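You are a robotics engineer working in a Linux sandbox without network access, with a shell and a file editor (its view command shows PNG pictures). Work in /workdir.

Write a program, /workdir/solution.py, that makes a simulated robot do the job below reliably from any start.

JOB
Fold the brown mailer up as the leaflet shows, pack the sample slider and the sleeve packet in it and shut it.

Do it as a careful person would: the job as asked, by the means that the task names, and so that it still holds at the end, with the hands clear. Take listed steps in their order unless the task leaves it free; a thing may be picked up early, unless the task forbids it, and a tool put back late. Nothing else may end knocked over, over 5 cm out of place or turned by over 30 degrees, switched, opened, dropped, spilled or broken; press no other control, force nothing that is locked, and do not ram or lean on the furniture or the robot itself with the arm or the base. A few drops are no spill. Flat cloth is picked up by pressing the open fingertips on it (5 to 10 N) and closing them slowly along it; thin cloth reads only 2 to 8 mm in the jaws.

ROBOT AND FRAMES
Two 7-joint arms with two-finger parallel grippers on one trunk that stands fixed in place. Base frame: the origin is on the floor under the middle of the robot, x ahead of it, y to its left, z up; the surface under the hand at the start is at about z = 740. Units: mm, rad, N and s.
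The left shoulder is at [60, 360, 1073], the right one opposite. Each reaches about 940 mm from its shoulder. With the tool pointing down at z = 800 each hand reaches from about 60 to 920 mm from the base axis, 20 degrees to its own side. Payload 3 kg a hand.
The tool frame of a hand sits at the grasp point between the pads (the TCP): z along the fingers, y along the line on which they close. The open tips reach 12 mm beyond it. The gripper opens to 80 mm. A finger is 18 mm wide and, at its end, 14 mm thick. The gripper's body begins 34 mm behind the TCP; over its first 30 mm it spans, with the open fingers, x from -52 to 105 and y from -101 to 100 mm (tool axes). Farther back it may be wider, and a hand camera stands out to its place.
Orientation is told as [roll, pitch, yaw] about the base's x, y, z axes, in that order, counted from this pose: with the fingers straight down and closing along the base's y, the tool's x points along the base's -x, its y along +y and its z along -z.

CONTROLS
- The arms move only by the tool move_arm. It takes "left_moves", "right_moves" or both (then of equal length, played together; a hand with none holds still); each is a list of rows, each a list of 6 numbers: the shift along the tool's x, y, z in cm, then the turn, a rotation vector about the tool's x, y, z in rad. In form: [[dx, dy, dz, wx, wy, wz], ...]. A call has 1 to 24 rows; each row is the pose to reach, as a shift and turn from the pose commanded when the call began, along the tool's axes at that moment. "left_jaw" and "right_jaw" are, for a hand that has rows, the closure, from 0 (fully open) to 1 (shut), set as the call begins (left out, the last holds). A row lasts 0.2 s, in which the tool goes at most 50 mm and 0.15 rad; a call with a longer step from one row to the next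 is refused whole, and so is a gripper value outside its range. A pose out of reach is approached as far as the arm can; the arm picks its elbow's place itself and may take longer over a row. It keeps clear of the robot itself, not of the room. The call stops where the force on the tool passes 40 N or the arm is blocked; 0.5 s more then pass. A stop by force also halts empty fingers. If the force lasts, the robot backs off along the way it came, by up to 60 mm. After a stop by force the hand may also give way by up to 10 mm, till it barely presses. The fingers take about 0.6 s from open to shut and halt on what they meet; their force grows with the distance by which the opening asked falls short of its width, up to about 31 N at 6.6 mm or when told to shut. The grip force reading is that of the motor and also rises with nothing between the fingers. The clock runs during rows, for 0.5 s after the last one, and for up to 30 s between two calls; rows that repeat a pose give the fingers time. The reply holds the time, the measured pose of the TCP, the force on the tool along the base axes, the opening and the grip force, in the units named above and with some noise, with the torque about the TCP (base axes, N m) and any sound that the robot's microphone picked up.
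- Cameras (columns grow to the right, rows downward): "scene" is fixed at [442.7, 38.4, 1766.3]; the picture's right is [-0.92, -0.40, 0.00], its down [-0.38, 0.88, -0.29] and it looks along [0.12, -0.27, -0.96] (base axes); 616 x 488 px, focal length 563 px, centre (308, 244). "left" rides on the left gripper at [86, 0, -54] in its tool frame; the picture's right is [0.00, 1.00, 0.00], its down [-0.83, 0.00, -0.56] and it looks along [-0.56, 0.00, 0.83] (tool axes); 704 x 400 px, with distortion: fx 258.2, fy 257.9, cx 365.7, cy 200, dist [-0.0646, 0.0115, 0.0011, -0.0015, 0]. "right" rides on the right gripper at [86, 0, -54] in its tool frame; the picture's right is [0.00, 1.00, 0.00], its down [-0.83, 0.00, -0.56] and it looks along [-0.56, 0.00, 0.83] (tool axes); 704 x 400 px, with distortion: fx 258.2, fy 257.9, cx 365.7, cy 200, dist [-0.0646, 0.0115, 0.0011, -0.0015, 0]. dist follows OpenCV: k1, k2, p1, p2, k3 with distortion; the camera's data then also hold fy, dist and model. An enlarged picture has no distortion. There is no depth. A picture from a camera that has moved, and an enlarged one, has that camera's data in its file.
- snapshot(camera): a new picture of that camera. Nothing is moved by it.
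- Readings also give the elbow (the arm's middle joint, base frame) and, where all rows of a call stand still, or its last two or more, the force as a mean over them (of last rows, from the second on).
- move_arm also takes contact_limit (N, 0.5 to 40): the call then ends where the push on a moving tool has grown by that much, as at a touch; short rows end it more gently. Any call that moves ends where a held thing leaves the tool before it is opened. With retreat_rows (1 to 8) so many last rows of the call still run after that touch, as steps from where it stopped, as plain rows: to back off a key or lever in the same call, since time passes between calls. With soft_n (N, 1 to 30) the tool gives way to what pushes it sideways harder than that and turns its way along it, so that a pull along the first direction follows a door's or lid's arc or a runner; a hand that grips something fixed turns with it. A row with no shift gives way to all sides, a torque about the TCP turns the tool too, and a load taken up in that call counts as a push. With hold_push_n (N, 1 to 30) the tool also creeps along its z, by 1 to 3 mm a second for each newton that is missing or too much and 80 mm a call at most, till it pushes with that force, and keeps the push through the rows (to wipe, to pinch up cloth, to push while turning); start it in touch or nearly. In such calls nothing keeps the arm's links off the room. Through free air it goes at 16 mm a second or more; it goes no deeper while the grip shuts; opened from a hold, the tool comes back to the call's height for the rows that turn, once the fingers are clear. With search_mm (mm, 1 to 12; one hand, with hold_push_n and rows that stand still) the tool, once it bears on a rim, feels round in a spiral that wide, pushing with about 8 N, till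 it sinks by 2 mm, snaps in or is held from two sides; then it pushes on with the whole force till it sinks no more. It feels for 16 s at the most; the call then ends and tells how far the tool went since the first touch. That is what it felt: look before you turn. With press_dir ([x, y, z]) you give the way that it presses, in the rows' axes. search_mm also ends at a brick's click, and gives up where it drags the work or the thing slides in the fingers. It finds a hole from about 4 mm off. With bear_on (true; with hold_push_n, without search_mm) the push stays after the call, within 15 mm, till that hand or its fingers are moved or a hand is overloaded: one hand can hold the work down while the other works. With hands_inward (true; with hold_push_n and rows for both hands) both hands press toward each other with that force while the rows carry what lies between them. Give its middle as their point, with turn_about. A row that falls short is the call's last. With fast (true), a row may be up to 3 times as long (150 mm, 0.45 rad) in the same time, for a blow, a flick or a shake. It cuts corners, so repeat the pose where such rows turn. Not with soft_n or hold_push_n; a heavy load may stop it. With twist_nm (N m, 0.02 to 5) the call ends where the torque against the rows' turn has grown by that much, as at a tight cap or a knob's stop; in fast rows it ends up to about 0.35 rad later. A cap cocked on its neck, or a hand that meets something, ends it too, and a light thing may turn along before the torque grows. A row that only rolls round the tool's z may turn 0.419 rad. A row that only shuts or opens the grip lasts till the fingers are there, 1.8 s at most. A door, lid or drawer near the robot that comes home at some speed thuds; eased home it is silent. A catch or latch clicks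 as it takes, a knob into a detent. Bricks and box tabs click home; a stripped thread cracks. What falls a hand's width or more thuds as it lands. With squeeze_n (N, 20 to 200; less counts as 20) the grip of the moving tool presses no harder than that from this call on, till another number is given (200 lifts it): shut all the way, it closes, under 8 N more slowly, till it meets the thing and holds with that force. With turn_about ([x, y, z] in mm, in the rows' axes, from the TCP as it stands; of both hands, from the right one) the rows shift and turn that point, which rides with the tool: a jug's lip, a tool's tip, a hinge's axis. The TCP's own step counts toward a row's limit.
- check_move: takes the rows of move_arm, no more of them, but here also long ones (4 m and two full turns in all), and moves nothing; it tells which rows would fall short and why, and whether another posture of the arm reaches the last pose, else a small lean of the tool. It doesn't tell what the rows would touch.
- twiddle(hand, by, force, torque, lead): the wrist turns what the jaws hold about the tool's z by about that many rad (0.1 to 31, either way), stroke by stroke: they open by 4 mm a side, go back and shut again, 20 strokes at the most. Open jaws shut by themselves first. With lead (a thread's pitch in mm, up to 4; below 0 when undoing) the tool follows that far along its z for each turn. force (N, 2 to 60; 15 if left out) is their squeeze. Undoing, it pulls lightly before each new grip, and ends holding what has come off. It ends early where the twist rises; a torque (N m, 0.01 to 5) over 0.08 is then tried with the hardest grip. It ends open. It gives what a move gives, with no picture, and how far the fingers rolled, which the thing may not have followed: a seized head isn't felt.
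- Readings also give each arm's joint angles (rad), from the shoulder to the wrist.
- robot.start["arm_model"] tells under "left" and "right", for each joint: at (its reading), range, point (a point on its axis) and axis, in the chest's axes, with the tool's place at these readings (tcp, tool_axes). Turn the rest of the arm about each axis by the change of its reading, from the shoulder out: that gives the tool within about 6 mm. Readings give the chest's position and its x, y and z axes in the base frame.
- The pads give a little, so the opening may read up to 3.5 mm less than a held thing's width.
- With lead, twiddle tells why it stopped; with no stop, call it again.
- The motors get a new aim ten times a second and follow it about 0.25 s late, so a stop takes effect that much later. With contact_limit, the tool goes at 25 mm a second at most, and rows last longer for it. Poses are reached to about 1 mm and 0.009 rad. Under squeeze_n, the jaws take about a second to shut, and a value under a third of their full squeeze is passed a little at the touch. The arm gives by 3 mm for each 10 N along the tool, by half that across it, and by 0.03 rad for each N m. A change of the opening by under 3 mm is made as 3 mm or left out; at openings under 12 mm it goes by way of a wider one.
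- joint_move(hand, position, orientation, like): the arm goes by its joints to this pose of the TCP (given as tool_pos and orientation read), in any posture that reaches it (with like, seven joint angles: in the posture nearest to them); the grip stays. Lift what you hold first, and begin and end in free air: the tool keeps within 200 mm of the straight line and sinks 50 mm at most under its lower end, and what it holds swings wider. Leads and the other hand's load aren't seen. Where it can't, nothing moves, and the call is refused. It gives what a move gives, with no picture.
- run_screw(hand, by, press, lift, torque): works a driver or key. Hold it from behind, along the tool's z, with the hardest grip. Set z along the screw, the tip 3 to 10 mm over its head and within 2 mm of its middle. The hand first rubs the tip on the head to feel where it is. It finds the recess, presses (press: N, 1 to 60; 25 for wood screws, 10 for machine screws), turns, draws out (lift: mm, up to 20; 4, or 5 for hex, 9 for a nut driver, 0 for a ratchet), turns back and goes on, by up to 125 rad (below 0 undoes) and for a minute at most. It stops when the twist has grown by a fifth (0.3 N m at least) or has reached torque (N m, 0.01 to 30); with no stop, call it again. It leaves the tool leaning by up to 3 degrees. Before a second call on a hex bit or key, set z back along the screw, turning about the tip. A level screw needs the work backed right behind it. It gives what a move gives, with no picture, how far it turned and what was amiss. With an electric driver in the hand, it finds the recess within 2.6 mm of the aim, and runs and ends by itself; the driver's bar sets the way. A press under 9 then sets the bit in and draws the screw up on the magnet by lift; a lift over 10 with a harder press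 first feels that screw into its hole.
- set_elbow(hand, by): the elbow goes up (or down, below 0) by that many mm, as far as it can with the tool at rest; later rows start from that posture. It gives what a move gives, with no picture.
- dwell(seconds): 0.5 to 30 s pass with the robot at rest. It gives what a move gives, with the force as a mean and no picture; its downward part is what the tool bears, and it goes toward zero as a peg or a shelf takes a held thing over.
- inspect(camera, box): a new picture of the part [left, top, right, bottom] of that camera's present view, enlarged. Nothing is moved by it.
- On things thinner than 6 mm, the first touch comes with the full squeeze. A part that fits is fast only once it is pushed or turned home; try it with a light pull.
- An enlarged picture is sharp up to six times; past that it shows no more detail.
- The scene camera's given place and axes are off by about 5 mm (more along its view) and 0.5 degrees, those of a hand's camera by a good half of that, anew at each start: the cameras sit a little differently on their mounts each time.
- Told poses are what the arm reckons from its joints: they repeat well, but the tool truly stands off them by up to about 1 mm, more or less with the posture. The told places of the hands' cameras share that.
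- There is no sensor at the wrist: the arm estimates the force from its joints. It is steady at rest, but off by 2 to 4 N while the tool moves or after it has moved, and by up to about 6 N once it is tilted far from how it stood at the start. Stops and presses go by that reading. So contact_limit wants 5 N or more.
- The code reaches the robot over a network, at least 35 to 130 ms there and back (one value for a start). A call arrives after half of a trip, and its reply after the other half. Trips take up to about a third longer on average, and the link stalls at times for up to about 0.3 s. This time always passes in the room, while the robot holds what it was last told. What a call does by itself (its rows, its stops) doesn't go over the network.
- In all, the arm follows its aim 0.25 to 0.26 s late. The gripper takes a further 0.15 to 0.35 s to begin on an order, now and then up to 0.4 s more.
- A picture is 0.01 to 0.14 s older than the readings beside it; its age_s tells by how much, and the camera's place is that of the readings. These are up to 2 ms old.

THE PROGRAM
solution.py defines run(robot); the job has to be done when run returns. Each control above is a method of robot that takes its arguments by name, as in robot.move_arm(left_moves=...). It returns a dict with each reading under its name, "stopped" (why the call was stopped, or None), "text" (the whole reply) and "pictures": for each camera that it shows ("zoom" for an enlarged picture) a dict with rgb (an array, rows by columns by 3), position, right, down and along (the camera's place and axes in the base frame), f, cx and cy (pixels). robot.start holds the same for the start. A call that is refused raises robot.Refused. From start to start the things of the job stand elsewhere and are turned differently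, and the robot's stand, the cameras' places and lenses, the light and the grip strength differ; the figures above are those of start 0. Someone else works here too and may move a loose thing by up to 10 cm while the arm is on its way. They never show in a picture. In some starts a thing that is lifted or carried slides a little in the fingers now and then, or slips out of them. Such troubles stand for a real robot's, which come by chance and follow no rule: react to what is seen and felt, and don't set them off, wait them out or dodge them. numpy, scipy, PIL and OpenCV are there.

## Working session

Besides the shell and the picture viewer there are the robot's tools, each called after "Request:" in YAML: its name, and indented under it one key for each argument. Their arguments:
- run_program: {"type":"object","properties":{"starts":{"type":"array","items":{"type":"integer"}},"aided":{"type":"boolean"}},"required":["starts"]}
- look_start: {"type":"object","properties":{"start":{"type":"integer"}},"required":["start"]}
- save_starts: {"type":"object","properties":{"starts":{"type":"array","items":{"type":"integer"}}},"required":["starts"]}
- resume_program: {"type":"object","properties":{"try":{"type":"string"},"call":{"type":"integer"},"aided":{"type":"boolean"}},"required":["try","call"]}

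Start 0 reads:
time: 0.0
left_tool_pos: [580.8, 135.5, 1005.2]
left_orientation: [0.0, 0.0, 0.0]
left_wrist_force: [0.0, 0.0, 0.0]
left_torque: [0.0, 0.0, 0.0]
left_finger_gap: 80.1
left_gripper_force: 0.1
left_joint angles: [0.326, 0.127, 0.082, 2.084, -0.012, 0.93, 0.415]
left_elbow: [172.9, 314.1, 1376.1]
right_tool_pos: [580.0, -331.8, 1051.3]
right_orientation: [-0.002, 0.0, 0.002]
right_wrist_force: [0.0, 0.0, 0.0]
right_torque: [0.0, 0.0, 0.0]
right_finger_gap: 80.1
right_gripper_force: 0.1
right_joint angles: [0.031, -0.058, 0.023, 2.192, -0.002, 1.007, 0.054]
right_elbow: [124.0, -355.9, 1393.1]
chest position: [0.1, -0.1, 1073.2]
chest axes: [[1.0, -0.0004, 0.0], [0.0004, 1.0, 0.0], [0.0, 0.0, 1.0]]
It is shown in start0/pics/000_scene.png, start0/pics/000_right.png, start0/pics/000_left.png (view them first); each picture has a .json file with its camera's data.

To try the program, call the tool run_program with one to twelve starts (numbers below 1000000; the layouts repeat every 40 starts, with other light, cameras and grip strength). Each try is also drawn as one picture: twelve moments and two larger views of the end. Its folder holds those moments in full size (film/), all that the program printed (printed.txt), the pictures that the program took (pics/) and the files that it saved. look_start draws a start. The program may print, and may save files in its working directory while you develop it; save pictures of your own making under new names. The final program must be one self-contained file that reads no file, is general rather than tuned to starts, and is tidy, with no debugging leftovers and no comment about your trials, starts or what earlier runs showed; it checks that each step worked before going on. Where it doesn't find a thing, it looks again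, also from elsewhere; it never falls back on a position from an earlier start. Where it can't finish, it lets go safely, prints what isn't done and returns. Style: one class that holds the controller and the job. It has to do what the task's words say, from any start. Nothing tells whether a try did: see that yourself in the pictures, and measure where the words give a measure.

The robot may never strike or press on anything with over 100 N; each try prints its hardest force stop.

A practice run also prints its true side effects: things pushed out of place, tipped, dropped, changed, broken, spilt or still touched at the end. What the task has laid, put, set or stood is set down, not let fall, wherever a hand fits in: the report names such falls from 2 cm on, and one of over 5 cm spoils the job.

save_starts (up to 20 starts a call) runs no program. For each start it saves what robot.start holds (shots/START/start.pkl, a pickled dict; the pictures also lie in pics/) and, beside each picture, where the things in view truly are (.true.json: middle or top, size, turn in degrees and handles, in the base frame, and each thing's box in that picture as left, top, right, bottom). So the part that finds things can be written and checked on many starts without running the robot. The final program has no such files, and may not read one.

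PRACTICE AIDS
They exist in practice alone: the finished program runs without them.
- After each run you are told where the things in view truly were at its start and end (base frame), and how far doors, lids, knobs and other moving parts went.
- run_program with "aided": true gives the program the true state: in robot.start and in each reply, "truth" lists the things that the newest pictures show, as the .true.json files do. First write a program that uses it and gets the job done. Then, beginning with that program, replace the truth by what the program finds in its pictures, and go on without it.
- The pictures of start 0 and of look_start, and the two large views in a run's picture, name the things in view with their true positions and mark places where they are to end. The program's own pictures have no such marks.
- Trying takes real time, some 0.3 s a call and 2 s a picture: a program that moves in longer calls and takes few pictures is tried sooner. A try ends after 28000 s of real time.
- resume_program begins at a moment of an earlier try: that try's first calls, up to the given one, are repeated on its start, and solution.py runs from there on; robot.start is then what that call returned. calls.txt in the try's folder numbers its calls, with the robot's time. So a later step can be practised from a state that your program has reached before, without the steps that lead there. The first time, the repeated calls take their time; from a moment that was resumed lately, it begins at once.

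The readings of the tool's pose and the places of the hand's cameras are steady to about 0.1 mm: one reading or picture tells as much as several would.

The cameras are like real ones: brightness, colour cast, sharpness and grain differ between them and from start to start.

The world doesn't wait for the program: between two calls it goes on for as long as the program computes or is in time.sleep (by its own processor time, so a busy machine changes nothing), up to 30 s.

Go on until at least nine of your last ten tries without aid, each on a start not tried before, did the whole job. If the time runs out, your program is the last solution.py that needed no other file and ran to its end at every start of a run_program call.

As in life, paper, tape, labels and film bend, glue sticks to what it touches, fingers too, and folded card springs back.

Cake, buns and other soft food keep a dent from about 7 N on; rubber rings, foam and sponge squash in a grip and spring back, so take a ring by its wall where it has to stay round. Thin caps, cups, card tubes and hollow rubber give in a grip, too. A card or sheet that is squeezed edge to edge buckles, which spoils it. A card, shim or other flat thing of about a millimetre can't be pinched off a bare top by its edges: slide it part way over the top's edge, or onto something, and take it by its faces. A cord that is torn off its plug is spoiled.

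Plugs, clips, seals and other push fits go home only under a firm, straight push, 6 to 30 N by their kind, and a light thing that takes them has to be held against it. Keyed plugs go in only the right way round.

```bash
cd /workdir; ls -laR . | head -50; cat start0/pics/*.json; nproc; free -g; python3 -V
```

```text
.:
total 16
drwxr-xr-x  4 agent agent 4096 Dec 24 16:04 .
drwxr-xr-x 22 root  root  4096 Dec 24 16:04 ..
drwxr-xr-x  2 agent agent 4096 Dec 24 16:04 pics
drwxr-xr-x  3 agent agent 4096 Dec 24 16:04 start0

./pics:
total 8
drwxr-xr-x 2 agent agent 4096 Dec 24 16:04 .
drwxr-xr-x 4 agent agent 4096 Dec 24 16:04 ..

./start0:
total 12
drwxr-xr-x 3 agent agent 4096 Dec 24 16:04 .
drwxr-xr-x 4 agent agent 4096 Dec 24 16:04 ..
drwxr-xr-x 2 agent agent 4096 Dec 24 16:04 pics

./start0/pics:
total 1188
drwxr-xr-x 2 agent agent   4096 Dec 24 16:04 .
drwxr-xr-x 3 agent agent   4096 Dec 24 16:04 ..
-rw-r--r-- 1 agent agent    270 Jan  1  1970 000_left.json
-rw-r--r-- 1 agent agent 361196 Jan  1  1970 000_left.png
-rw-r--r-- 1 agent agent    275 Jan  1  1970 000_right.json
-rw-r--r-- 1 agent agent 425440 Jan  1  1970 000_right.png
-rw-r--r-- 1 agent agent    196 Jan  1  1970 000_scene.json
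-rw-r--r-- 1 agent agent 402058 Jan  1  1970 000_scene.png
{"position": [494.9, 135.4, 1059.7], "right": [0.0006, 1.0, -0.0008], "down": [0.8282, -0.0, 0.5604], "along": [0.5604, -0.001, -0.8282], "f": 258.2, "cx": 365.7, "cy": 200.0, "fy": 257.9, "dist": [-0.0646, 0.0115, 0.0011, -0.0015, 0], "model": "radial", "age_s": 0.028}{"position": [492.7, -332.7, 1105.3], "right": [-0.0006, 1.0, -0.0022], "down": [0.8274, 0.0017, 0.5616], "along": [0.5616, -0.0014, -0.8274], "f": 258.2, "cx": 365.7, "cy": 200.0, "fy": 257.9, "dist": [-0.0646, 0.0115, 0.0011, -0.0015, 0], "model": "radial", "age_s": 0.053}{"position": [442.7, 38.4, 1766.3], "right": [-0.9186, -0.3953, 0.0], "down": [-0.3779, 0.8783, -0.2929], "along": [0.1158, -0.2691, -0.9561], "f": 562.6, "cx": 308.0, "cy": 244.0, "age_s": 0.085}2
               total        used        free      shared  buff/cache   available
Mem:               3           0           3           0           0           3
Swap:              0           0           0
Python 3.13.15
```

View /workdir/start0/pics/000_scene.png

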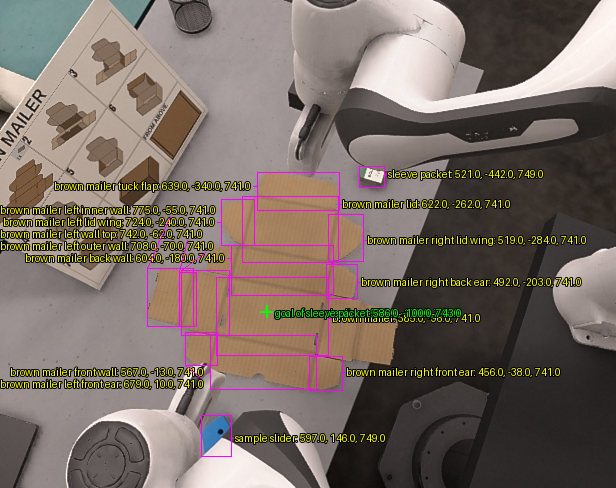

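View /workdir/start0/pics/000_right.png

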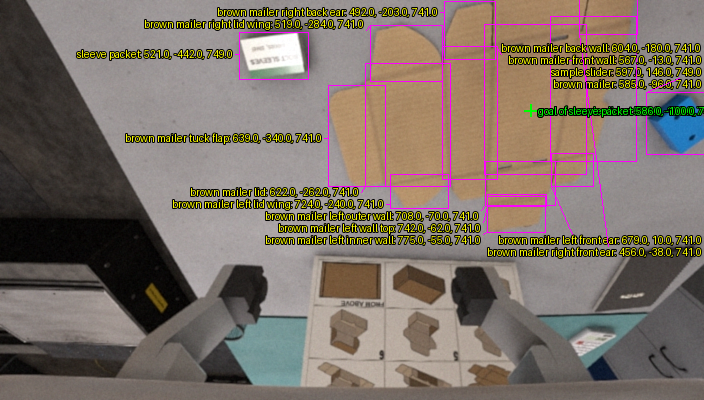

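View /workdir/start0/pics/000_left.png

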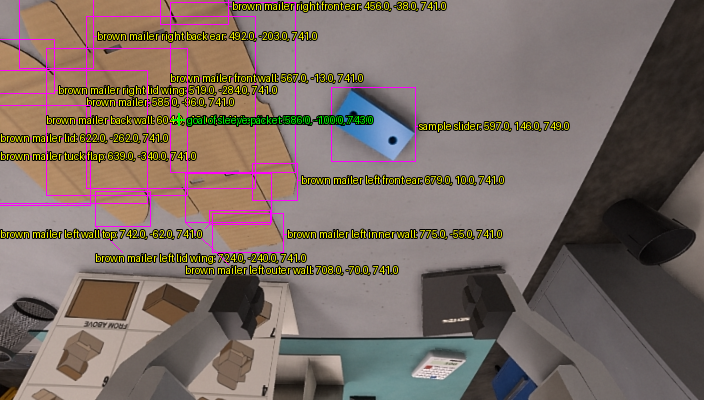

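Request:
save_starts:
  starts: [0,1,2,3,4,5,6,7,8,9,10,11,12,13,14,15,16,17,18,19]

```text
shots/0: start.pkl, pics/000_scene.true.json, pics/000_right.true.json, pics/000_left.true.json
shots/1: start.pkl, pics/000_scene.true.json, pics/000_right.true.json, pics/000_left.true.json
shots/2: start.pkl, pics/000_scene.true.json, pics/000_right.true.json, pics/000_left.true.json
shots/3: start.pkl, pics/000_scene.true.json, pics/000_right.true.json, pics/000_left.true.json
shots/4: start.pkl, pics/000_scene.true.json, pics/000_right.true.json, pics/000_left.true.json
shots/5: start.pkl, pics/000_scene.true.json, pics/000_right.true.json, pics/000_left.true.json
shots/6: start.pkl, pics/000_scene.true.json, pics/000_right.true.json, pics/000_left.true.json
shots/7: start.pkl, pics/000_scene.true.json, pics/000_right.true.json, pics/000_left.true.json
shots/8: start.pkl, pics/000_scene.true.json, pics/000_right.true.json, pics/000_left.true.json
shots/9: start.pkl, pics/000_scene.true.json, pics/000_right.true.json, pics/000_left.true.json
shots/10: start.pkl, pics/000_scene.true.json, pics/000_right.true.json, pics/000_left.true.json
shots/11: start.pkl, pics/000_scene.true.json, pics/000_right.true.json, pics/000_left.true.json
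shots/12: start.pkl, pics/000_scene.true.json, pics/000_right.true.json, pics/000_left.true.json
shots/13: start.pkl, pics/000_scene.true.json, pics/000_right.true.json, pics/000_left.true.json
shots/14: start.pkl, pics/000_scene.true.json, pics/000_right.true.json, pics/000_left.true.json
shots/15: start.pkl, pics/000_scene.true.json, pics/000_right.true.json, pics/000_left.true.json
shots/16: start.pkl, pics/000_scene.true.json, pics/000_right.true.json, pics/000_left.true.json
shots/17: start.pkl, pics/000_scene.true.json, pics/000_right.true.json, pics/000_left.true.json
shots/18: start.pkl, pics/000_scene.true.json, pics/000_right.true.json, pics/000_left.true.json
shots/19: start.pkl, pics/000_scene.true.json, pics/000_right.true.json, pics/000_left.true.json
```

```bash
cd /workdir; ls -R shots | head -30; cat shots/0/pics/000_scene.true.json
```

```text
shots:
0
1
10
11
12
13
14
15
16
17
18
19
2
3
4
5
6
7
8
9

shots/0:
pics
start.pkl

shots/0/pics:
000_left.json
000_left.png
000_left.true.json
{"time_s": 0.0, "things": [{"name": "brown mailer", "centre": [585.0, -96.0, 741.0], "size": [186.0, 108.0, 3.0], "yaw": -168.0, "tilt": 0, "foot_top_z": [740.0, 743.0], "box": [216, 277, 328, 355]}, {"name": "sample slider", "centre": [597.0, 146.0, 749.0], "size": [90.0, 44.0, 18.0], "yaw": -123.0, "tilt": 0, "foot_top_z": [740.0, 758.0], "box": [201, 415, 231, 456]}, {"name": "brown mailer inside", "top": [586.0, -100.0, 743.0], "size": [142.0, 81.0], "yaw": -168.0}, {"name": "sleeve packet", "centre": [521.0, -442.0, 749.0], "size": [70.0, 44.0, 19.0], "yaw": -85.0, "tilt": 0, "foot_top_z": [740.0, 759.0], "box": [359, 166, 384, 187]}, {"name": "brown mailer front wall", "centre": [567.0, -13.0, 741.0], "moves": "turns", "axis": [0.98, 0.21, 0.0], "pivot": [574.0, -44.0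, 741.0], "now": 0.0, "shut_open": [90.0, 0.0], "box": [210, 335, 316, 389]}, {"name": "brown mailer left front ear", "centre": [679.0, 10.0, 741.0], "handles": [[697.0, 10.0, 741.0]], "moves": "turns", "axis": [0.21, -0.98, 0.0], "pivot": [655.0, 7.0, 741.0], "now": -0.0, "shut_open": [90.0, 0.0], "box": [185, 332, 217, 365]}, {"name": "brown mailer tuck flap", "centre": [639.0, -340.0, 741.0], "handles": [[643.0, -360.0, 741.0]], "moves": "turns", "axis": [-0.98, -0.21, 0.0], "pivot": [633.0, -313.0, 741.0], "now": -0.0, "shut_open": [90.0, 0.0], "box": [257, 172, 339, 210]}, {"name": "brown mailer right lid wing", "centre": [519.0, -284.0, 741.0], "handles": [[499.0, -300.0, 741.0]], "moves": "turns", "axis": [-0.21, 0.98, 0.0], "pivot": [541.0, -278.0, 741.0], "now": 0.0, "shut_open": [90.0, 0.0], "box": [328, 214, 363, 261]}, {"name": "brown mailer lid", "centre": [622.0, -262.0, 741.0], "moves": "turns", "axis": [-0.98, -0.21, 0.0], "pivot": [610.0, -211.0, 741.0], "now": -0.0, "shut_open": [90.0, 0.0], "box": [242, 196, 338, 262]}, {"name": "brown mailer right front ear", "centre": [456.0, -38.0, 741.0], "handles": [[439.0, -46.0, 741.0]], "moves": "turns", "axis": [-0.21, 0.98, 0.0], "pivot": [479.0, -31.0, 741.0], "now": -0.0, "shut_open": [90.0, 0.0], "box": [309, 356, 342, 390]}, {"name": "brown mailer back wall", "centre": [604.0, -180.0, 741.0], "moves": "turns", "axis": [-0.98, -0.21, 0.0], "pivot": [597.0, -149.0, 741.0], "now": -0.0, "shut_open": [90.0, 0.0], "box": [231, 245, 333, 295]}, {"name": "brown mailer right back ear", "centre": [492.0, -203.0, 741.0], "handles": [[474.0, -203.0, 741.0]], "moves": "turns", "axis": [-0.21, 0.98, 0.0], "pivot": [516.0, -200.0, 741.0], "now": 0.0, "shut_open": [90.0, 0.0], "box": [326, 264, 357, 298]}, {"name": "brown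 mailer left lid wing", "centre": [724.0, -240.0, 741.0], "handles": [[749.0, -245.0, 741.0]], "moves": "turns", "axis": [0.21, -0.98, 0.0], "pivot": [701.0, -243.0, 741.0], "now": 0.0, "shut_open": [90.0, 0.0], "box": [221, 199, 254, 245]}, {"name": "brown mailer left outer wall", "centre": [708.0, -70.0, 741.0], "moves": "turns", "axis": [0.21, -0.98, 0.0], "pivot": [677.0, -76.0, 741.0], "now": -0.0, "shut_open": [90.0, 0.0], "box": [181, 270, 229, 335]}, {"name": "brown mailer left wall top", "centre": [742.0, -62.0, 741.0], "moves": "turns", "axis": [0.21, -0.98, 0.0], "pivot": [738.0, -63.0, 741.0], "now": 0.0, "shut_open": [90.0, 0.0], "box": [179, 272, 196, 326]}, {"name": "brown mailer left inner wall", "centre": [775.0, -55.0, 741.0], "handles": [[798.0, -50.0, 741.0]], "moves": "turns", "axis": [0.21, -0.98, 0.0], "pivot": [745.0, -61.0, 741.0], "now": 0.0, "shut_open": [90.0, 0.0], "box": [147, 268, 193, 326]}]}
```

Request:
save_starts:
  starts: [20,21,22,23,24,25,26,27,28,29,30,31,32,33,34,35,36,37,38,39]

```text
shots/20: start.pkl, pics/000_scene.true.json, pics/000_right.true.json, pics/000_left.true.json
shots/21: start.pkl, pics/000_scene.true.json, pics/000_right.true.json, pics/000_left.true.json
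shots/22: start.pkl, pics/000_scene.true.json, pics/000_right.true.json, pics/000_left.true.json
shots/23: start.pkl, pics/000_scene.true.json, pics/000_right.true.json, pics/000_left.true.json
shots/24: start.pkl, pics/000_scene.true.json, pics/000_right.true.json, pics/000_left.true.json
shots/25: start.pkl, pics/000_scene.true.json, pics/000_right.true.json, pics/000_left.true.json
shots/26: start.pkl, pics/000_scene.true.json, pics/000_right.true.json, pics/000_left.true.json
shots/27: start.pkl, pics/000_scene.true.json, pics/000_right.true.json, pics/000_left.true.json
shots/28: start.pkl, pics/000_scene.true.json, pics/000_right.true.json, pics/000_left.true.json
shots/29: start.pkl, pics/000_scene.true.json, pics/000_right.true.json, pics/000_left.true.json
shots/30: start.pkl, pics/000_scene.true.json, pics/000_right.true.json, pics/000_left.true.json
shots/31: start.pkl, pics/000_scene.true.json, pics/000_right.true.json, pics/000_left.true.json
shots/32: start.pkl, pics/000_scene.true.json, pics/000_right.true.json, pics/000_left.true.json
shots/33: start.pkl, pics/000_scene.true.json, pics/000_right.true.json, pics/000_left.true.json
shots/34: start.pkl, pics/000_scene.true.json, pics/000_right.true.json, pics/000_left.true.json
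shots/35: start.pkl, pics/000_scene.true.json, pics/000_right.true.json, pics/000_left.true.json
shots/36: start.pkl, pics/000_scene.true.json, pics/000_right.true.json, pics/000_left.true.json
shots/37: start.pkl, pics/000_scene.true.json, pics/000_right.true.json, pics/000_left.true.json
shots/38: start.pkl, pics/000_scene.true.json, pics/000_right.true.json, pics/000_left.true.json
shots/39: start.pkl, pics/000_scene.true.json, pics/000_right.true.json, pics/000_left.true.json
```

```bash
cd /workdir; python3 -c "
import pickle,json
s=pickle.load(open('shots/0/start.pkl','rb'))
for k,v in s.items():
    if k=='pictures':
        for c,p in v.items(): print(c,{a:(b.shape if hasattr(b,'shape') else b) for a,b in p.items()})
    else: print(k,':',v)
for i in range(20):
    th={}
    for c in ['scene','left','right']:
        for t in json.load(open(f'shots/{i}/pics/000_{c}.true.json'))['things']: th[t['name']]=t
    print(i,[(n,th[n].get('centre',th[n].get('top')),th[n]['size'],th[n]['yaw']) for n in th if 'size' in th[n]])
"; pip list 2>/dev/null
```

```text
stopped : None
text : time: 0.0
left_tool_pos: [580.8, 135.5, 1005.2]
left_orientation: [0.0, 0.0, 0.0]
left_wrist_force: [0.0, 0.0, 0.0]
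left_torque: [0.0, 0.0, 0.0]
left_finger_gap: 80.1
left_gripper_force: 0.1
left_joint angles: [0.326, 0.127, 0.082, 2.084, -0.012, 0.93, 0.415]
left_elbow: [172.9, 314.1, 1376.1]
right_tool_pos: [580.0, -331.8, 1051.3]
right_orientation: [-0.002, 0.0, 0.002]
right_wrist_force: [0.0, 0.0, 0.0]
right_torque: [0.0, 0.0, 0.0]
right_finger_gap: 80.1
right_gripper_force: 0.1
right_joint angles: [0.031, -0.058, 0.023, 2.192, -0.002, 1.007, 0.054]
right_elbow: [124.0, -355.9, 1393.1]
chest position: [0.1, -0.1, 1073.2]
chest axes: [[1.0, -0.0004, 0.0], [0.0004, 1.0, 0.0], [0.0, 0.0, 1.0]]
time : 0.0
left_tool_pos : [580.8, 135.5, 1005.2]
left_orientation : [0.0, 0.0, 0.0]
left_wrist_force : [0.0, 0.0, 0.0]
left_torque : [0.0, 0.0, 0.0]
left_finger_gap : 80.1
left_gripper_force : 0.1
left_joint angles : [0.326, 0.127, 0.082, 2.084, -0.012, 0.93, 0.415]
left_elbow : [172.9, 314.1, 1376.1]
right_tool_pos : [580.0, -331.8, 1051.3]
right_orientation : [-0.002, 0.0, 0.002]
right_wrist_force : [0.0, 0.0, 0.0]
right_torque : [0.0, 0.0, 0.0]
right_finger_gap : 80.1
right_gripper_force : 0.1
right_joint angles : [0.031, -0.058, 0.023, 2.192, -0.002, 1.007, 0.054]
right_elbow : [124.0, -355.9, 1393.1]
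chest position : [0.1, -0.1, 1073.2]
chest axes : [[1.0, -0.0004, 0.0], [0.0004, 1.0, 0.0], [0.0, 0.0, 1.0]]
scene {'position': (3,), 'right': (3,), 'down': (3,), 'along': (3,), 'f': 562.6, 'cx': 308.0, 'cy': 244.0, 'age_s': 0.085, 'rgb': (488, 616, 3)}
right {'position': (3,), 'right': (3,), 'down': (3,), 'along': (3,), 'f': 258.2, 'cx': 365.7, 'cy': 200.0, 'fy': 257.9, 'dist': (5,), 'model': 'radial', 'age_s': 0.053, 'rgb': (400, 704, 3)}
left {'position': (3,), 'right': (3,), 'down': (3,), 'along': (3,), 'f': 258.2, 'cx': 365.7, 'cy': 200.0, 'fy': 257.9, 'dist': (5,), 'model': 'radial', 'age_s': 0.028, 'rgb': (400, 704, 3)}
arm_model : {'left': {'at': [0.32655, 0.12811, 0.08203, 2.0848, -0.01169, 0.92974, 0.41539], 'range': [[-2.86234, 2.86234], [-1.72788, 1.72788], [-2.86234, 2.86234], [0.10472, 3.03687], [-2.86234, 2.86234], [-0.57596, 3.12414], [-3.64774, 2.07694]], 'point': [[60.0, 360.0, 0.0], [60.0, 360.0, 0.0], [98.2, 347.1, 313.4], [173.3, 314.5, 302.9], [500.3, 171.3, 139.2], [500.3, 171.3, 139.2], [580.8, 135.7, 32.2]], 'axis': [[0.0, 0.0, -1.0], [0.3208, 0.9472, 0.0], [-0.1209, 0.041, -0.9918], [0.3967, 0.9179, -0.0105], [-0.7329, 0.3236, 0.5984], [0.4032, 0.9151, -0.0011], [0.0008, 0.0008, 1.0]], 'slides': [False, False, False, False, False, False, False], 'tcp': [580.7, 135.6, -67.8], 'tool_axes': [[-1.0, -0.0005, 0.0008], [-0.0005, 1.0, -0.0008], [-0.0008, -0.0008, -1.0]]}, 'right': {'at': [0.03176, -0.05847, 0.02321, 2.19213, -0.0014, 1.00758, 0.05428], 'range': [[-2.86234, 2.86234], [-1.72788, 1.72788], [-2.86234, 2.86234], [0.10472, 3.03687], [-2.86234, 2.86234], [-0.57596, 3.12414], [-3.64774, 2.07694]], 'point': [[60.0, -360.0, 0.0], [60.0, -360.0, 0.0], [41.5, -360.6, 315.5], [123.8, -356.1, 320.3], [492.0, -336.0, 185.1], [492.0, -336.0, 185.1], [579.9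, -331.3, 78.2]], 'axis': [[0.0, 0.0, 1.0], [-0.0317, 0.9995, 0.0], [-0.0584, -0.0019, 0.9983], [-0.0549, 0.9985, -0.0014], [0.8445, 0.0457, -0.5337], [-0.0557, 0.9984, -0.0025], [0.0005, -0.0025, -1.0]], 'slides': [False, False, False, False, False, False, False], 'tcp': [580.0, -331.6, -21.8], 'tool_axes': [[-1.0, -0.0015, -0.0005], [-0.0015, 1.0, -0.0025], [0.0005, -0.0025, -1.0]]}}
0 [('brown mailer', [585.0, -96.0, 741.0], [186.0, 108.0, 3.0], -168.0), ('sample slider', [597.0, 146.0, 749.0], [90.0, 44.0, 18.0], -123.0), ('brown mailer inside', [586.0, -100.0, 743.0], [142.0, 81.0], -168.0), ('sleeve packet', [521.0, -442.0, 749.0], [70.0, 44.0, 19.0], -85.0)]
1 [('brown mailer', [559.0, 3.0, 741.0], [186.0, 108.0, 3.0], -170.0), ('sample slider', [496.0, 214.0, 749.0], [90.0, 44.0, 18.0], -14.0), ('brown mailer inside', [560.0, -1.0, 743.0], [142.0, 81.0], -170.0), ('sleeve packet', [485.0, -307.0, 749.0], [70.0, 44.0, 19.0], 72.0)]
2 [('brown mailer', [555.0, 36.0, 741.0], [186.0, 108.0, 3.0], -158.0), ('sample slider', [558.0, 264.0, 749.0], [90.0, 44.0, 18.0], -95.0), ('brown mailer inside', [556.0, 32.0, 743.0], [142.0, 81.0], -158.0), ('sleeve packet', [632.0, -302.0, 749.0], [70.0, 44.0, 19.0], -132.0)]
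3 [('brown mailer', [489.0, -90.0, 741.0], [186.0, 108.0, 3.0], -85.0), ('sample slider', [486.0, 279.0, 749.0], [90.0, 44.0, 18.0], 120.0), ('brown mailer inside', [493.0, -90.0, 743.0], [142.0, 81.0], -85.0), ('sleeve packet', [628.0, -354.0, 749.0], [70.0, 44.0, 19.0], -131.0)]
4 [('brown mailer', [638.0, -115.0, 741.0], [186.0, 108.0, 3.0], -117.0), ('sample slider', [673.0, 302.0, 749.0], [90.0, 44.0, 18.0], 160.0), ('brown mailer inside', [641.0, -117.0, 743.0], [142.0, 81.0], -117.0), ('sleeve packet', [749.0, -396.0, 749.0], [70.0, 44.0, 19.0], -71.0)]
5 [('brown mailer', [499.0, 80.0, 741.0], [186.0, 108.0, 3.0], -94.0), ('sample slider', [541.0, 364.0, 749.0], [90.0, 44.0, 18.0], -24.0), ('brown mailer inside', [503.0, 79.0, 743.0], [142.0, 81.0], -94.0), ('sleeve packet', [634.0, -273.0, 749.0], [70.0, 44.0, 19.0], 96.0)]
6 [('brown mailer', [496.0, 14.0, 741.0], [186.0, 108.0, 3.0], 90.0), ('sample slider', [631.0, 370.0, 749.0], [90.0, 44.0, 18.0], -123.0), ('brown mailer inside', [492.0, 14.0, 743.0], [142.0, 81.0], 90.0), ('sleeve packet', [674.0, -159.0, 749.0], [70.0, 44.0, 19.0], -146.0)]
7 [('brown mailer', [405.0, 11.0, 741.0], [186.0, 108.0, 3.0], -106.0), ('sample slider', [623.0, 380.0, 749.0], [90.0, 44.0, 18.0], -40.0), ('brown mailer inside', [409.0, 10.0, 743.0], [142.0, 81.0], -106.0), ('sleeve packet', [427.0, -248.0, 749.0], [70.0, 44.0, 19.0], 38.0), ('leaflet', [851.0, 47.0, 873.0], [420.0, 193.0, 265.0], -88.0)]
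8 [('brown mailer', [580.0, 9.0, 741.0], [186.0, 108.0, 3.0], -116.0), ('sample slider', [577.0, 348.0, 749.0], [90.0, 44.0, 18.0], 35.0), ('brown mailer inside', [584.0, 8.0, 743.0], [142.0, 81.0], -116.0), ('sleeve packet', [644.0, -448.0, 749.0], [70.0, 44.0, 19.0], -115.0)]
9 [('brown mailer', [523.0, -105.0, 741.0], [186.0, 108.0, 3.0], -82.0), ('sample slider', [735.0, 148.0, 749.0], [90.0, 44.0, 18.0], -121.0), ('brown mailer inside', [527.0, -104.0, 743.0], [142.0, 81.0], -82.0), ('sleeve packet', [730.0, -462.0, 749.0], [70.0, 44.0, 19.0], 44.0)]
10 [('brown mailer', [578.0, -39.0, 741.0], [186.0, 108.0, 3.0], 147.0), ('sample slider', [610.0, 168.0, 749.0], [90.0, 44.0, 18.0], -96.0), ('brown mailer inside', [575.0, -42.0, 743.0], [142.0, 81.0], 147.0), ('sleeve packet', [494.0, -410.0, 749.0], [70.0, 44.0, 19.0], 8.0)]
11 [('brown mailer', [532.0, -90.0, 741.0], [186.0, 108.0, 3.0], -38.0), ('sample slider', [454.0, 284.0, 749.0], [90.0, 44.0, 18.0], -158.0), ('brown mailer inside', [534.0, -87.0, 743.0], [142.0, 81.0], -38.0), ('sleeve packet', [708.0, -349.0, 749.0], [70.0, 44.0, 19.0], 111.0)]
12 [('brown mailer', [583.0, 60.0, 741.0], [186.0, 108.0, 3.0], 70.0), ('sample slider', [728.0, 445.0, 749.0], [90.0, 44.0, 18.0], 144.0), ('brown mailer inside', [579.0, 61.0, 743.0], [142.0, 81.0], 70.0), ('sleeve packet', [585.0, -235.0, 749.0], [70.0, 44.0, 19.0], -30.0)]
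13 [('brown mailer', [470.0, -22.0, 741.0], [186.0, 108.0, 3.0], -70.0), ('sample slider', [583.0, 310.0, 749.0], [90.0, 44.0, 18.0], -105.0), ('brown mailer inside', [473.0, -21.0, 743.0], [142.0, 81.0], -70.0), ('sleeve packet', [414.0, -359.0, 749.0], [70.0, 44.0, 19.0], 96.0)]
14 [('brown mailer', [481.0, -49.0, 741.0], [186.0, 108.0, 3.0], -125.0), ('sample slider', [452.0, 288.0, 749.0], [90.0, 44.0, 18.0], 88.0), ('brown mailer inside', [484.0, -51.0, 743.0], [142.0, 81.0], -125.0), ('sleeve packet', [609.0, -337.0, 749.0], [70.0, 44.0, 19.0], -100.0)]
15 [('brown mailer', [573.0, -17.0, 741.0], [186.0, 108.0, 3.0], -125.0), ('sample slider', [719.0, 275.0, 749.0], [90.0, 44.0, 18.0], 156.0), ('brown mailer inside', [577.0, -19.0, 743.0], [142.0, 81.0], -125.0), ('sleeve packet', [538.0, -444.0, 749.0], [70.0, 44.0, 19.0], 171.0)]
16 [('brown mailer', [677.0, 22.0, 741.0], [186.0, 108.0, 3.0], 56.0), ('sample slider', [838.0, 354.0, 749.0], [90.0, 44.0, 18.0], -69.0), ('brown mailer inside', [674.0, 24.0, 743.0], [142.0, 81.0], 56.0), ('sleeve packet', [606.0, -300.0, 749.0], [70.0, 44.0, 19.0], -42.0)]
17 [('brown mailer', [541.0, 48.0, 741.0], [186.0, 108.0, 3.0], -121.0), ('sample slider', [752.0, 159.0, 749.0], [90.0, 44.0, 18.0], 124.0), ('brown mailer inside', [544.0, 46.0, 743.0], [142.0, 81.0], -121.0), ('sleeve packet', [688.0, -312.0, 749.0], [70.0, 44.0, 19.0], 154.0)]
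18 [('brown mailer', [529.0, 9.0, 741.0], [186.0, 108.0, 3.0], -117.0), ('sample slider', [506.0, 357.0, 749.0], [90.0, 44.0, 18.0], 129.0), ('brown mailer inside', [533.0, 7.0, 743.0], [142.0, 81.0], -117.0), ('sleeve packet', [514.0, -287.0, 749.0], [70.0, 44.0, 19.0], 17.0)]
19 [('brown mailer', [501.0, -9.0, 741.0], [186.0, 108.0, 3.0], -67.0), ('sample slider', [704.0, 226.0, 749.0], [90.0, 44.0, 18.0], -17.0), ('brown mailer inside', [505.0, -7.0, 743.0], [142.0, 81.0], -67.0), ('sleeve packet', [563.0, -329.0, 749.0], [70.0, 44.0, 19.0], -31.0)]
```

```bash
cd /workdir; python3 -c "
import pickle,json
import numpy as np
from PIL import Image
for i in range(20,40):
    th={}
    for c in ['scene','left','right']:
        for t in json.load(open(f'shots/{i}/pics/000_{c}.true.json'))['things']: th[t['name']]=t
    print(i,[(n,th[n].get('centre',th[n].get('top')),th[n]['yaw']) for n in th if 'size' in th[n] and n!='brown mailer inside'])
for k in range(4):
    W=Image.new('RGB',(616*4,488*3))
    for j in range(10):
        s=pickle.load(open(f'shots/{k*10+j}/start.pkl','rb'))
        W.paste(Image.fromarray(s['pictures']['scene']['rgb']),(616*(j%4),488*(j//4)))
    W.save(f'/tmp/m{k}.png')
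for i in range(40):
    s=pickle.load(open(f'shots/{i}/start.pkl','rb'))
    print(i,s['pictures']['scene']['position'],s['pictures']['scene']['along'],s['pictures']['scene']['f'],s['left_tool_pos'],s['right_tool_pos'],s['chest position'])
"; python3 -c "
import importlib.metadata as m
print([(d.name,d.version) for d in m.distributions()])"; which gcc g++ cc clang
```

```text
20 [('brown mailer', [526.0, 55.0, 741.0], 51.0), ('sample slider', [704.0, 323.0, 749.0], 154.0), ('sleeve packet', [491.0, -214.0, 749.0], 68.0)]
21 [('brown mailer', [429.0, -72.0, 741.0], -116.0), ('sample slider', [658.0, 209.0, 749.0], 116.0), ('sleeve packet', [459.0, -354.0, 749.0], 114.0), ('leaflet', [850.0, -41.0, 873.0], -93.0)]
22 [('brown mailer', [472.0, -113.0, 741.0], -117.0), ('sample slider', [589.0, 154.0, 749.0], 118.0), ('sleeve packet', [526.0, -429.0, 749.0], 9.0), ('leaflet', [893.0, -42.0, 873.0], -83.0)]
23 [('brown mailer', [472.0, 43.0, 741.0], -62.0), ('sample slider', [603.0, 332.0, 749.0], -159.0), ('sleeve packet', [409.0, -205.0, 749.0], -125.0)]
24 [('brown mailer', [459.0, -36.0, 741.0], -96.0), ('sample slider', [354.0, 345.0, 749.0], 176.0), ('sleeve packet', [625.0, -344.0, 749.0], 163.0)]
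25 [('brown mailer', [623.0, -51.0, 741.0], 177.0), ('sample slider', [519.0, 128.0, 749.0], -45.0), ('sleeve packet', [710.0, -425.0, 749.0], -9.0)]
26 [('brown mailer', [494.0, -28.0, 741.0], -77.0), ('sample slider', [571.0, 285.0, 749.0], 44.0), ('sleeve packet', [681.0, -280.0, 749.0], 118.0)]
27 [('brown mailer', [490.0, -129.0, 741.0], -93.0), ('sample slider', [643.0, 282.0, 749.0], -47.0), ('sleeve packet', [437.0, -466.0, 749.0], 171.0)]
28 [('brown mailer', [520.0, -102.0, 741.0], -78.0), ('sample slider', [462.0, 168.0, 749.0], 64.0), ('sleeve packet', [481.0, -377.0, 749.0], -139.0)]
29 [('brown mailer', [541.0, -106.0, 741.0], -61.0), ('sample slider', [526.0, 282.0, 749.0], 151.0), ('sleeve packet', [671.0, -377.0, 749.0], -68.0)]
30 [('brown mailer', [625.0, -62.0, 741.0], -146.0), ('sample slider', [696.0, 232.0, 749.0], 172.0), ('sleeve packet', [465.0, -323.0, 749.0], 146.0), ('leaflet', [943.0, 35.0, 873.0], -83.0)]
31 [('brown mailer', [534.0, -55.0, 741.0], 52.0), ('sample slider', [502.0, 412.0, 749.0], -6.0), ('sleeve packet', [712.0, -256.0, 749.0], -139.0), ('notebook', [920.0, 480.0, 746.0], -82.0)]
32 [('brown mailer', [473.0, -6.0, 741.0], -79.0), ('sample slider', [587.0, 191.0, 749.0], -146.0), ('sleeve packet', [578.0, -285.0, 749.0], -130.0)]
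33 [('brown mailer', [580.0, -64.0, 741.0], -65.0), ('sample slider', [539.0, 181.0, 749.0], -41.0), ('sleeve packet', [627.0, -508.0, 749.0], 118.0)]
34 [('brown mailer', [567.0, -36.0, 741.0], -87.0), ('sample slider', [520.0, 292.0, 749.0], -168.0), ('sleeve packet', [500.0, -381.0, 749.0], 179.0), ('leaflet', [936.0, 92.0, 873.0], -79.0)]
35 [('brown mailer', [487.0, -76.0, 741.0], -109.0), ('sample slider', [660.0, 336.0, 749.0], 87.0), ('sleeve packet', [604.0, -437.0, 749.0], 118.0)]
36 [('brown mailer', [421.0, -101.0, 741.0], -59.0), ('sample slider', [490.0, 164.0, 749.0], 137.0), ('sleeve packet', [549.0, -454.0, 749.0], 54.0)]
37 [('brown mailer', [578.0, 25.0, 741.0], -78.0), ('sample slider', [745.0, 424.0, 749.0], -116.0), ('sleeve packet', [687.0, -331.0, 749.0], -147.0)]
38 [('brown mailer', [619.0, 68.0, 741.0], 43.0), ('sample slider', [653.0, 378.0, 749.0], 166.0), ('sleeve packet', [777.0, -148.0, 749.0], -39.0)]
39 [('brown mailer', [407.0, -61.0, 741.0], -103.0), ('sample slider', [437.0, 263.0, 749.0], 157.0), ('sleeve packet', [516.0, -312.0, 749.0], 2.0), ('leaflet', [881.0, 76.0, 873.0], -90.0)]
0 [ 442.7   38.4 1766.3] [ 0.1158 -0.2691 -0.9561] 562.6 [580.8, 135.5, 1005.2] [580.0, -331.8, 1051.3] [0.1, -0.1, 1073.2]
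1 [ 413.7   14.3 1762.1] [ 0.0934 -0.018  -0.9955] 481.8 [500.8, 225.8, 996.7] [471.1, -213.8, 1055.0] [-0.1, -0.2, 1072.9]
2 [ 243.9  107.5 1683.9] [ 0.282  -0.1961 -0.9392] 450.5 [606.0, 244.9, 991.8] [545.9, -224.0, 1063.3] [-0.1, 0.1, 1073.0]
3 [ 345.8    2.9 1774. ] [ 0.1667 -0.0182 -0.9858] 513.0 [602.2, 160.3, 995.0] [473.3, -246.8, 1013.6] [-0.2, 0.1, 1073.0]
4 [ 353.2  126.7 1875.2] [ 0.2532 -0.1702 -0.9523] 558.8 [556.3, 151.8, 980.9] [326.8, -684.0, 973.9] [0.1, -0.0, 1073.1]
5 [ 387.6  -79.2 1747. ] [ 0.096   0.1218 -0.9879] 526.4 [618.6, 320.2, 1024.3] [513.7, -108.6, 995.7] [0.2, -0.1, 1073.0]
6 [ 406.   169.8 1785.5] [ 0.1607 -0.0465 -0.9859] 567.3 [556.3, 243.9, 1063.7] [570.6, -147.7, 1024.8] [-0.1, -0.2, 1072.9]
7 [ 315.2   60.2 1797.4] [ 0.147  -0.1157 -0.9823] 582.8 [532.5, 280.0, 1026.2] [657.4, -187.0, 977.3] [0.1, -0.3, 1073.0]
8 [ 425.2 -298.6 1807.5] [ 0.0749  0.2416 -0.9675] 375.3 [568.6, 205.4, 972.3] [471.4, -249.8, 1056.5] [-0.0, 0.0, 1073.0]
9 [ 409.9 -154.2 1879.9] [ 1.672e-01  6.000e-04 -9.859e-01] 574.5 [522.2, 122.9, 1031.1] [302.7, -702.2, 1004.4] [-0.1, -0.1, 1073.0]
10 [ 326.  -174.4 1786.3] [ 0.1977  0.0602 -0.9784] 462.0 [593.8, 132.4, 993.8] [435.4, -273.7, 979.7] [-0.0, -0.1, 1072.9]
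11 [ 417.1 -342.1 1751.8] [ 0.1023  0.3238 -0.9406] 560.1 [518.8, 191.2, 1077.7] [521.6, -371.3, 1009.3] [-0.1, -0.2, 1072.8]
12 [ 329.7  236.6 1779.8] [ 0.2674 -0.1458 -0.9525] 509.0 [631.2, 290.1, 983.7] [541.5, -104.1, 1038.9] [0.1, 0.0, 1073.0]
13 [ 215.7 -102.  1801.8] [ 0.1879  0.1112 -0.9759] 412.8 [587.5, 266.6, 998.3] [604.7, -266.4, 1031.0] [0.0, -0.1, 1073.3]
14 [ 400.9 -259.3 1770.1] [ 0.0853  0.2502 -0.9644] 545.0 [533.3, 216.4, 990.6] [467.7, -254.9, 999.9] [-0.0, 0.0, 1073.2]
15 [ 137.3 -261.2 2071. ] [ 0.4083  0.1266 -0.904 ] 670.4 [546.9, 211.0, 1030.4] [540.3, -342.2, 987.0] [-0.0, -0.0, 1073.0]
16 [ 526.8  252.1 1794.1] [ 0.1269 -0.2663 -0.9555] 549.0 [623.7, 306.3, 976.1] [615.8, -185.3, 977.9] [0.1, 0.2, 1073.1]
17 [ 272.7  -96.  2049.6] [ 0.2633  0.024  -0.9644] 670.4 [513.0, 192.0, 1043.5] [589.8, -185.6, 1054.6] [0.1, 0.0, 1073.1]
18 [ -62.9  548.3 1373.7] [ 0.7161 -0.4106 -0.5644] 670.4 [540.9, 285.8, 995.0] [614.1, -291.1, 1054.8] [0.0, -0.1, 1073.1]
19 [ 437.6   19.8 1775.7] [ 0.1084 -0.0085 -0.9941] 512.8 [583.5, 274.2, 1048.9] [506.1, -260.4, 1047.5] [0.1, -0.1, 1072.9]
20 [ 317.3   25.5 1777.6] [ 0.1913  0.0017 -0.9815] 562.7 [506.4, 255.7, 1044.3] [539.8, -112.9, 1002.8] [-0.1, -0.2, 1073.0]
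21 [ 226.6  -71.1 1758.3] [ 0.2617  0.0067 -0.9651] 572.4 [608.1, 206.2, 997.7] [522.6, -348.8, 1060.0] [-0.1, 0.0, 1072.8]
22 [ 273.6   27.7 1731.9] [ 0.1946 -0.2132 -0.9574] 576.3 [675.0, 165.7, 998.5] [534.4, -333.4, 1080.1] [0.1, 0.1, 1073.1]
23 [ 190.  -133.4 1713.2] [ 0.274   0.1455 -0.9506] 452.5 [479.6, 244.2, 986.8] [600.1, -185.4, 1048.7] [0.0, -0.0, 1073.0]
24 [ -28.1 -136.7 2132.7] [ 0.4042  0.1107 -0.9079] 670.4 [534.1, 217.1, 980.9] [533.1, -194.6, 1015.6] [0.1, 0.1, 1073.0]
25 [ 419.3 -354.5 1763.5] [ 0.141   0.2856 -0.9479] 578.5 [534.6, 144.2, 982.6] [500.5, -374.3, 992.9] [-0.0, -0.0, 1072.9]
26 [ 335.5   77.6 1720.3] [ 0.2412 -0.1786 -0.9539] 586.9 [505.6, 244.4, 1069.7] [595.9, -230.5, 1055.5] [0.1, 0.0, 1073.0]
27 [ 119.3 -163.6 2178.9] [ 0.261   0.0422 -0.9644] 670.4 [481.2, 62.1, 1010.3] [434.2, -273.4, 1045.2] [0.0, 0.0, 1072.8]
28 [ 390.7 -346.6 1734.3] [ 0.1695  0.3382 -0.9257] 520.6 [407.9, 48.5, 1065.4] [495.9, -361.9, 972.3] [0.2, 0.1, 1073.1]
29 [ 391.3   63.5 1774.1] [ 0.0989 -0.1146 -0.9885] 407.3 [644.0, 153.0, 975.9] [604.9, -326.2, 1021.1] [0.1, -0.2, 1072.9]
30 [ 389.9 -223.3 1784.9] [ 0.1525  0.1025 -0.983 ] 400.8 [665.5, 156.3, 1042.1] [444.5, -266.2, 1062.8] [-0.2, 0.0, 1072.9]
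31 [ 363.8  166.6 1787.9] [ 0.2387 -0.1282 -0.9626] 570.7 [618.2, 327.5, 979.5] [544.6, -267.9, 1066.6] [0.0, 0.1, 1073.0]
32 [1.8890e+02 1.5000e+00 1.6451e+03] [ 0.3714 -0.1154 -0.9213] 568.0 [589.2, 258.5, 977.1] [462.4, -277.2, 1037.9] [0.0, 0.1, 1073.1]
33 [ 304.5 -346.5 1784.9] [ 0.2795  0.1598 -0.9468] 567.5 [405.9, 58.0, 1070.4] [515.9, -321.9, 1015.9] [0.2, 0.1, 1073.1]
34 [ 212.9   98.7 1776. ] [ 0.2603 -0.2008 -0.9444] 483.6 [620.2, 240.5, 1019.8] [464.3, -284.1, 1074.2] [0.1, 0.0, 1073.1]
35 [ 206.2  -49.9 2168.8] [ 0.2329 -0.0022 -0.9725] 670.4 [585.9, 145.9, 980.1] [519.9, -242.5, 1040.6] [0.0, -0.0, 1073.0]
36 [ 162.9  -27.2 1731.3] [ 0.298  -0.2009 -0.9332] 462.1 [534.9, 117.2, 1020.0] [549.4, -355.1, 996.6] [-0.1, -0.1, 1072.9]
37 [ 265.1 -136.9 2132.8] [ 0.2979  0.1096 -0.9483] 670.4 [543.4, 267.0, 1043.0] [630.1, -162.5, 1047.3] [0.0, -0.1, 1072.9]
38 [ 390.6   89.5 1710.2] [ 0.2835 -0.0323 -0.9584] 554.9 [574.4, 330.4, 1039.4] [497.9, -135.5, 1057.5] [-0.1, 0.1, 1073.0]
39 [ 142.6   86.4 1709.3] [ 0.3009 -0.1352 -0.944 ] 488.3 [635.2, 252.8, 1022.5] [452.7, -252.3, 1007.3] [-0.1, 0.0, 1073.0]
[('opencv-python-headless', '4.12.0.88'), ('PyOpenGL', '3.1.10'), ('scipy', '1.16.1'), ('pillow', '12.3.0'), ('fsspec', '2024.12.0'), ('numpy', '2.3.5'), ('absl-py', '2.2.2'), ('glfw', '2.10.0'), ('mujoco', '3.10.0'), ('etils', '1.12.0'), ('typing_extensions', '4.15.0'), ('importlib_resources', '6.4.4'), ('zipp', '3.21.0')]which: no gcc in (/usr/local/sbin:/usr/local/bin:/usr/sbin:/usr/bin:/sbin:/bin)
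which: no g++ in (/usr/local/sbin:/usr/local/bin:/usr/sbin:/usr/bin:/sbin:/bin)
which: no cc in (/usr/local/sbin:/usr/local/bin:/usr/sbin:/usr/bin:/sbin:/bin)
which: no clang in (/usr/local/sbin:/usr/local/bin:/usr/sbin:/usr/bin:/sbin:/bin)
```

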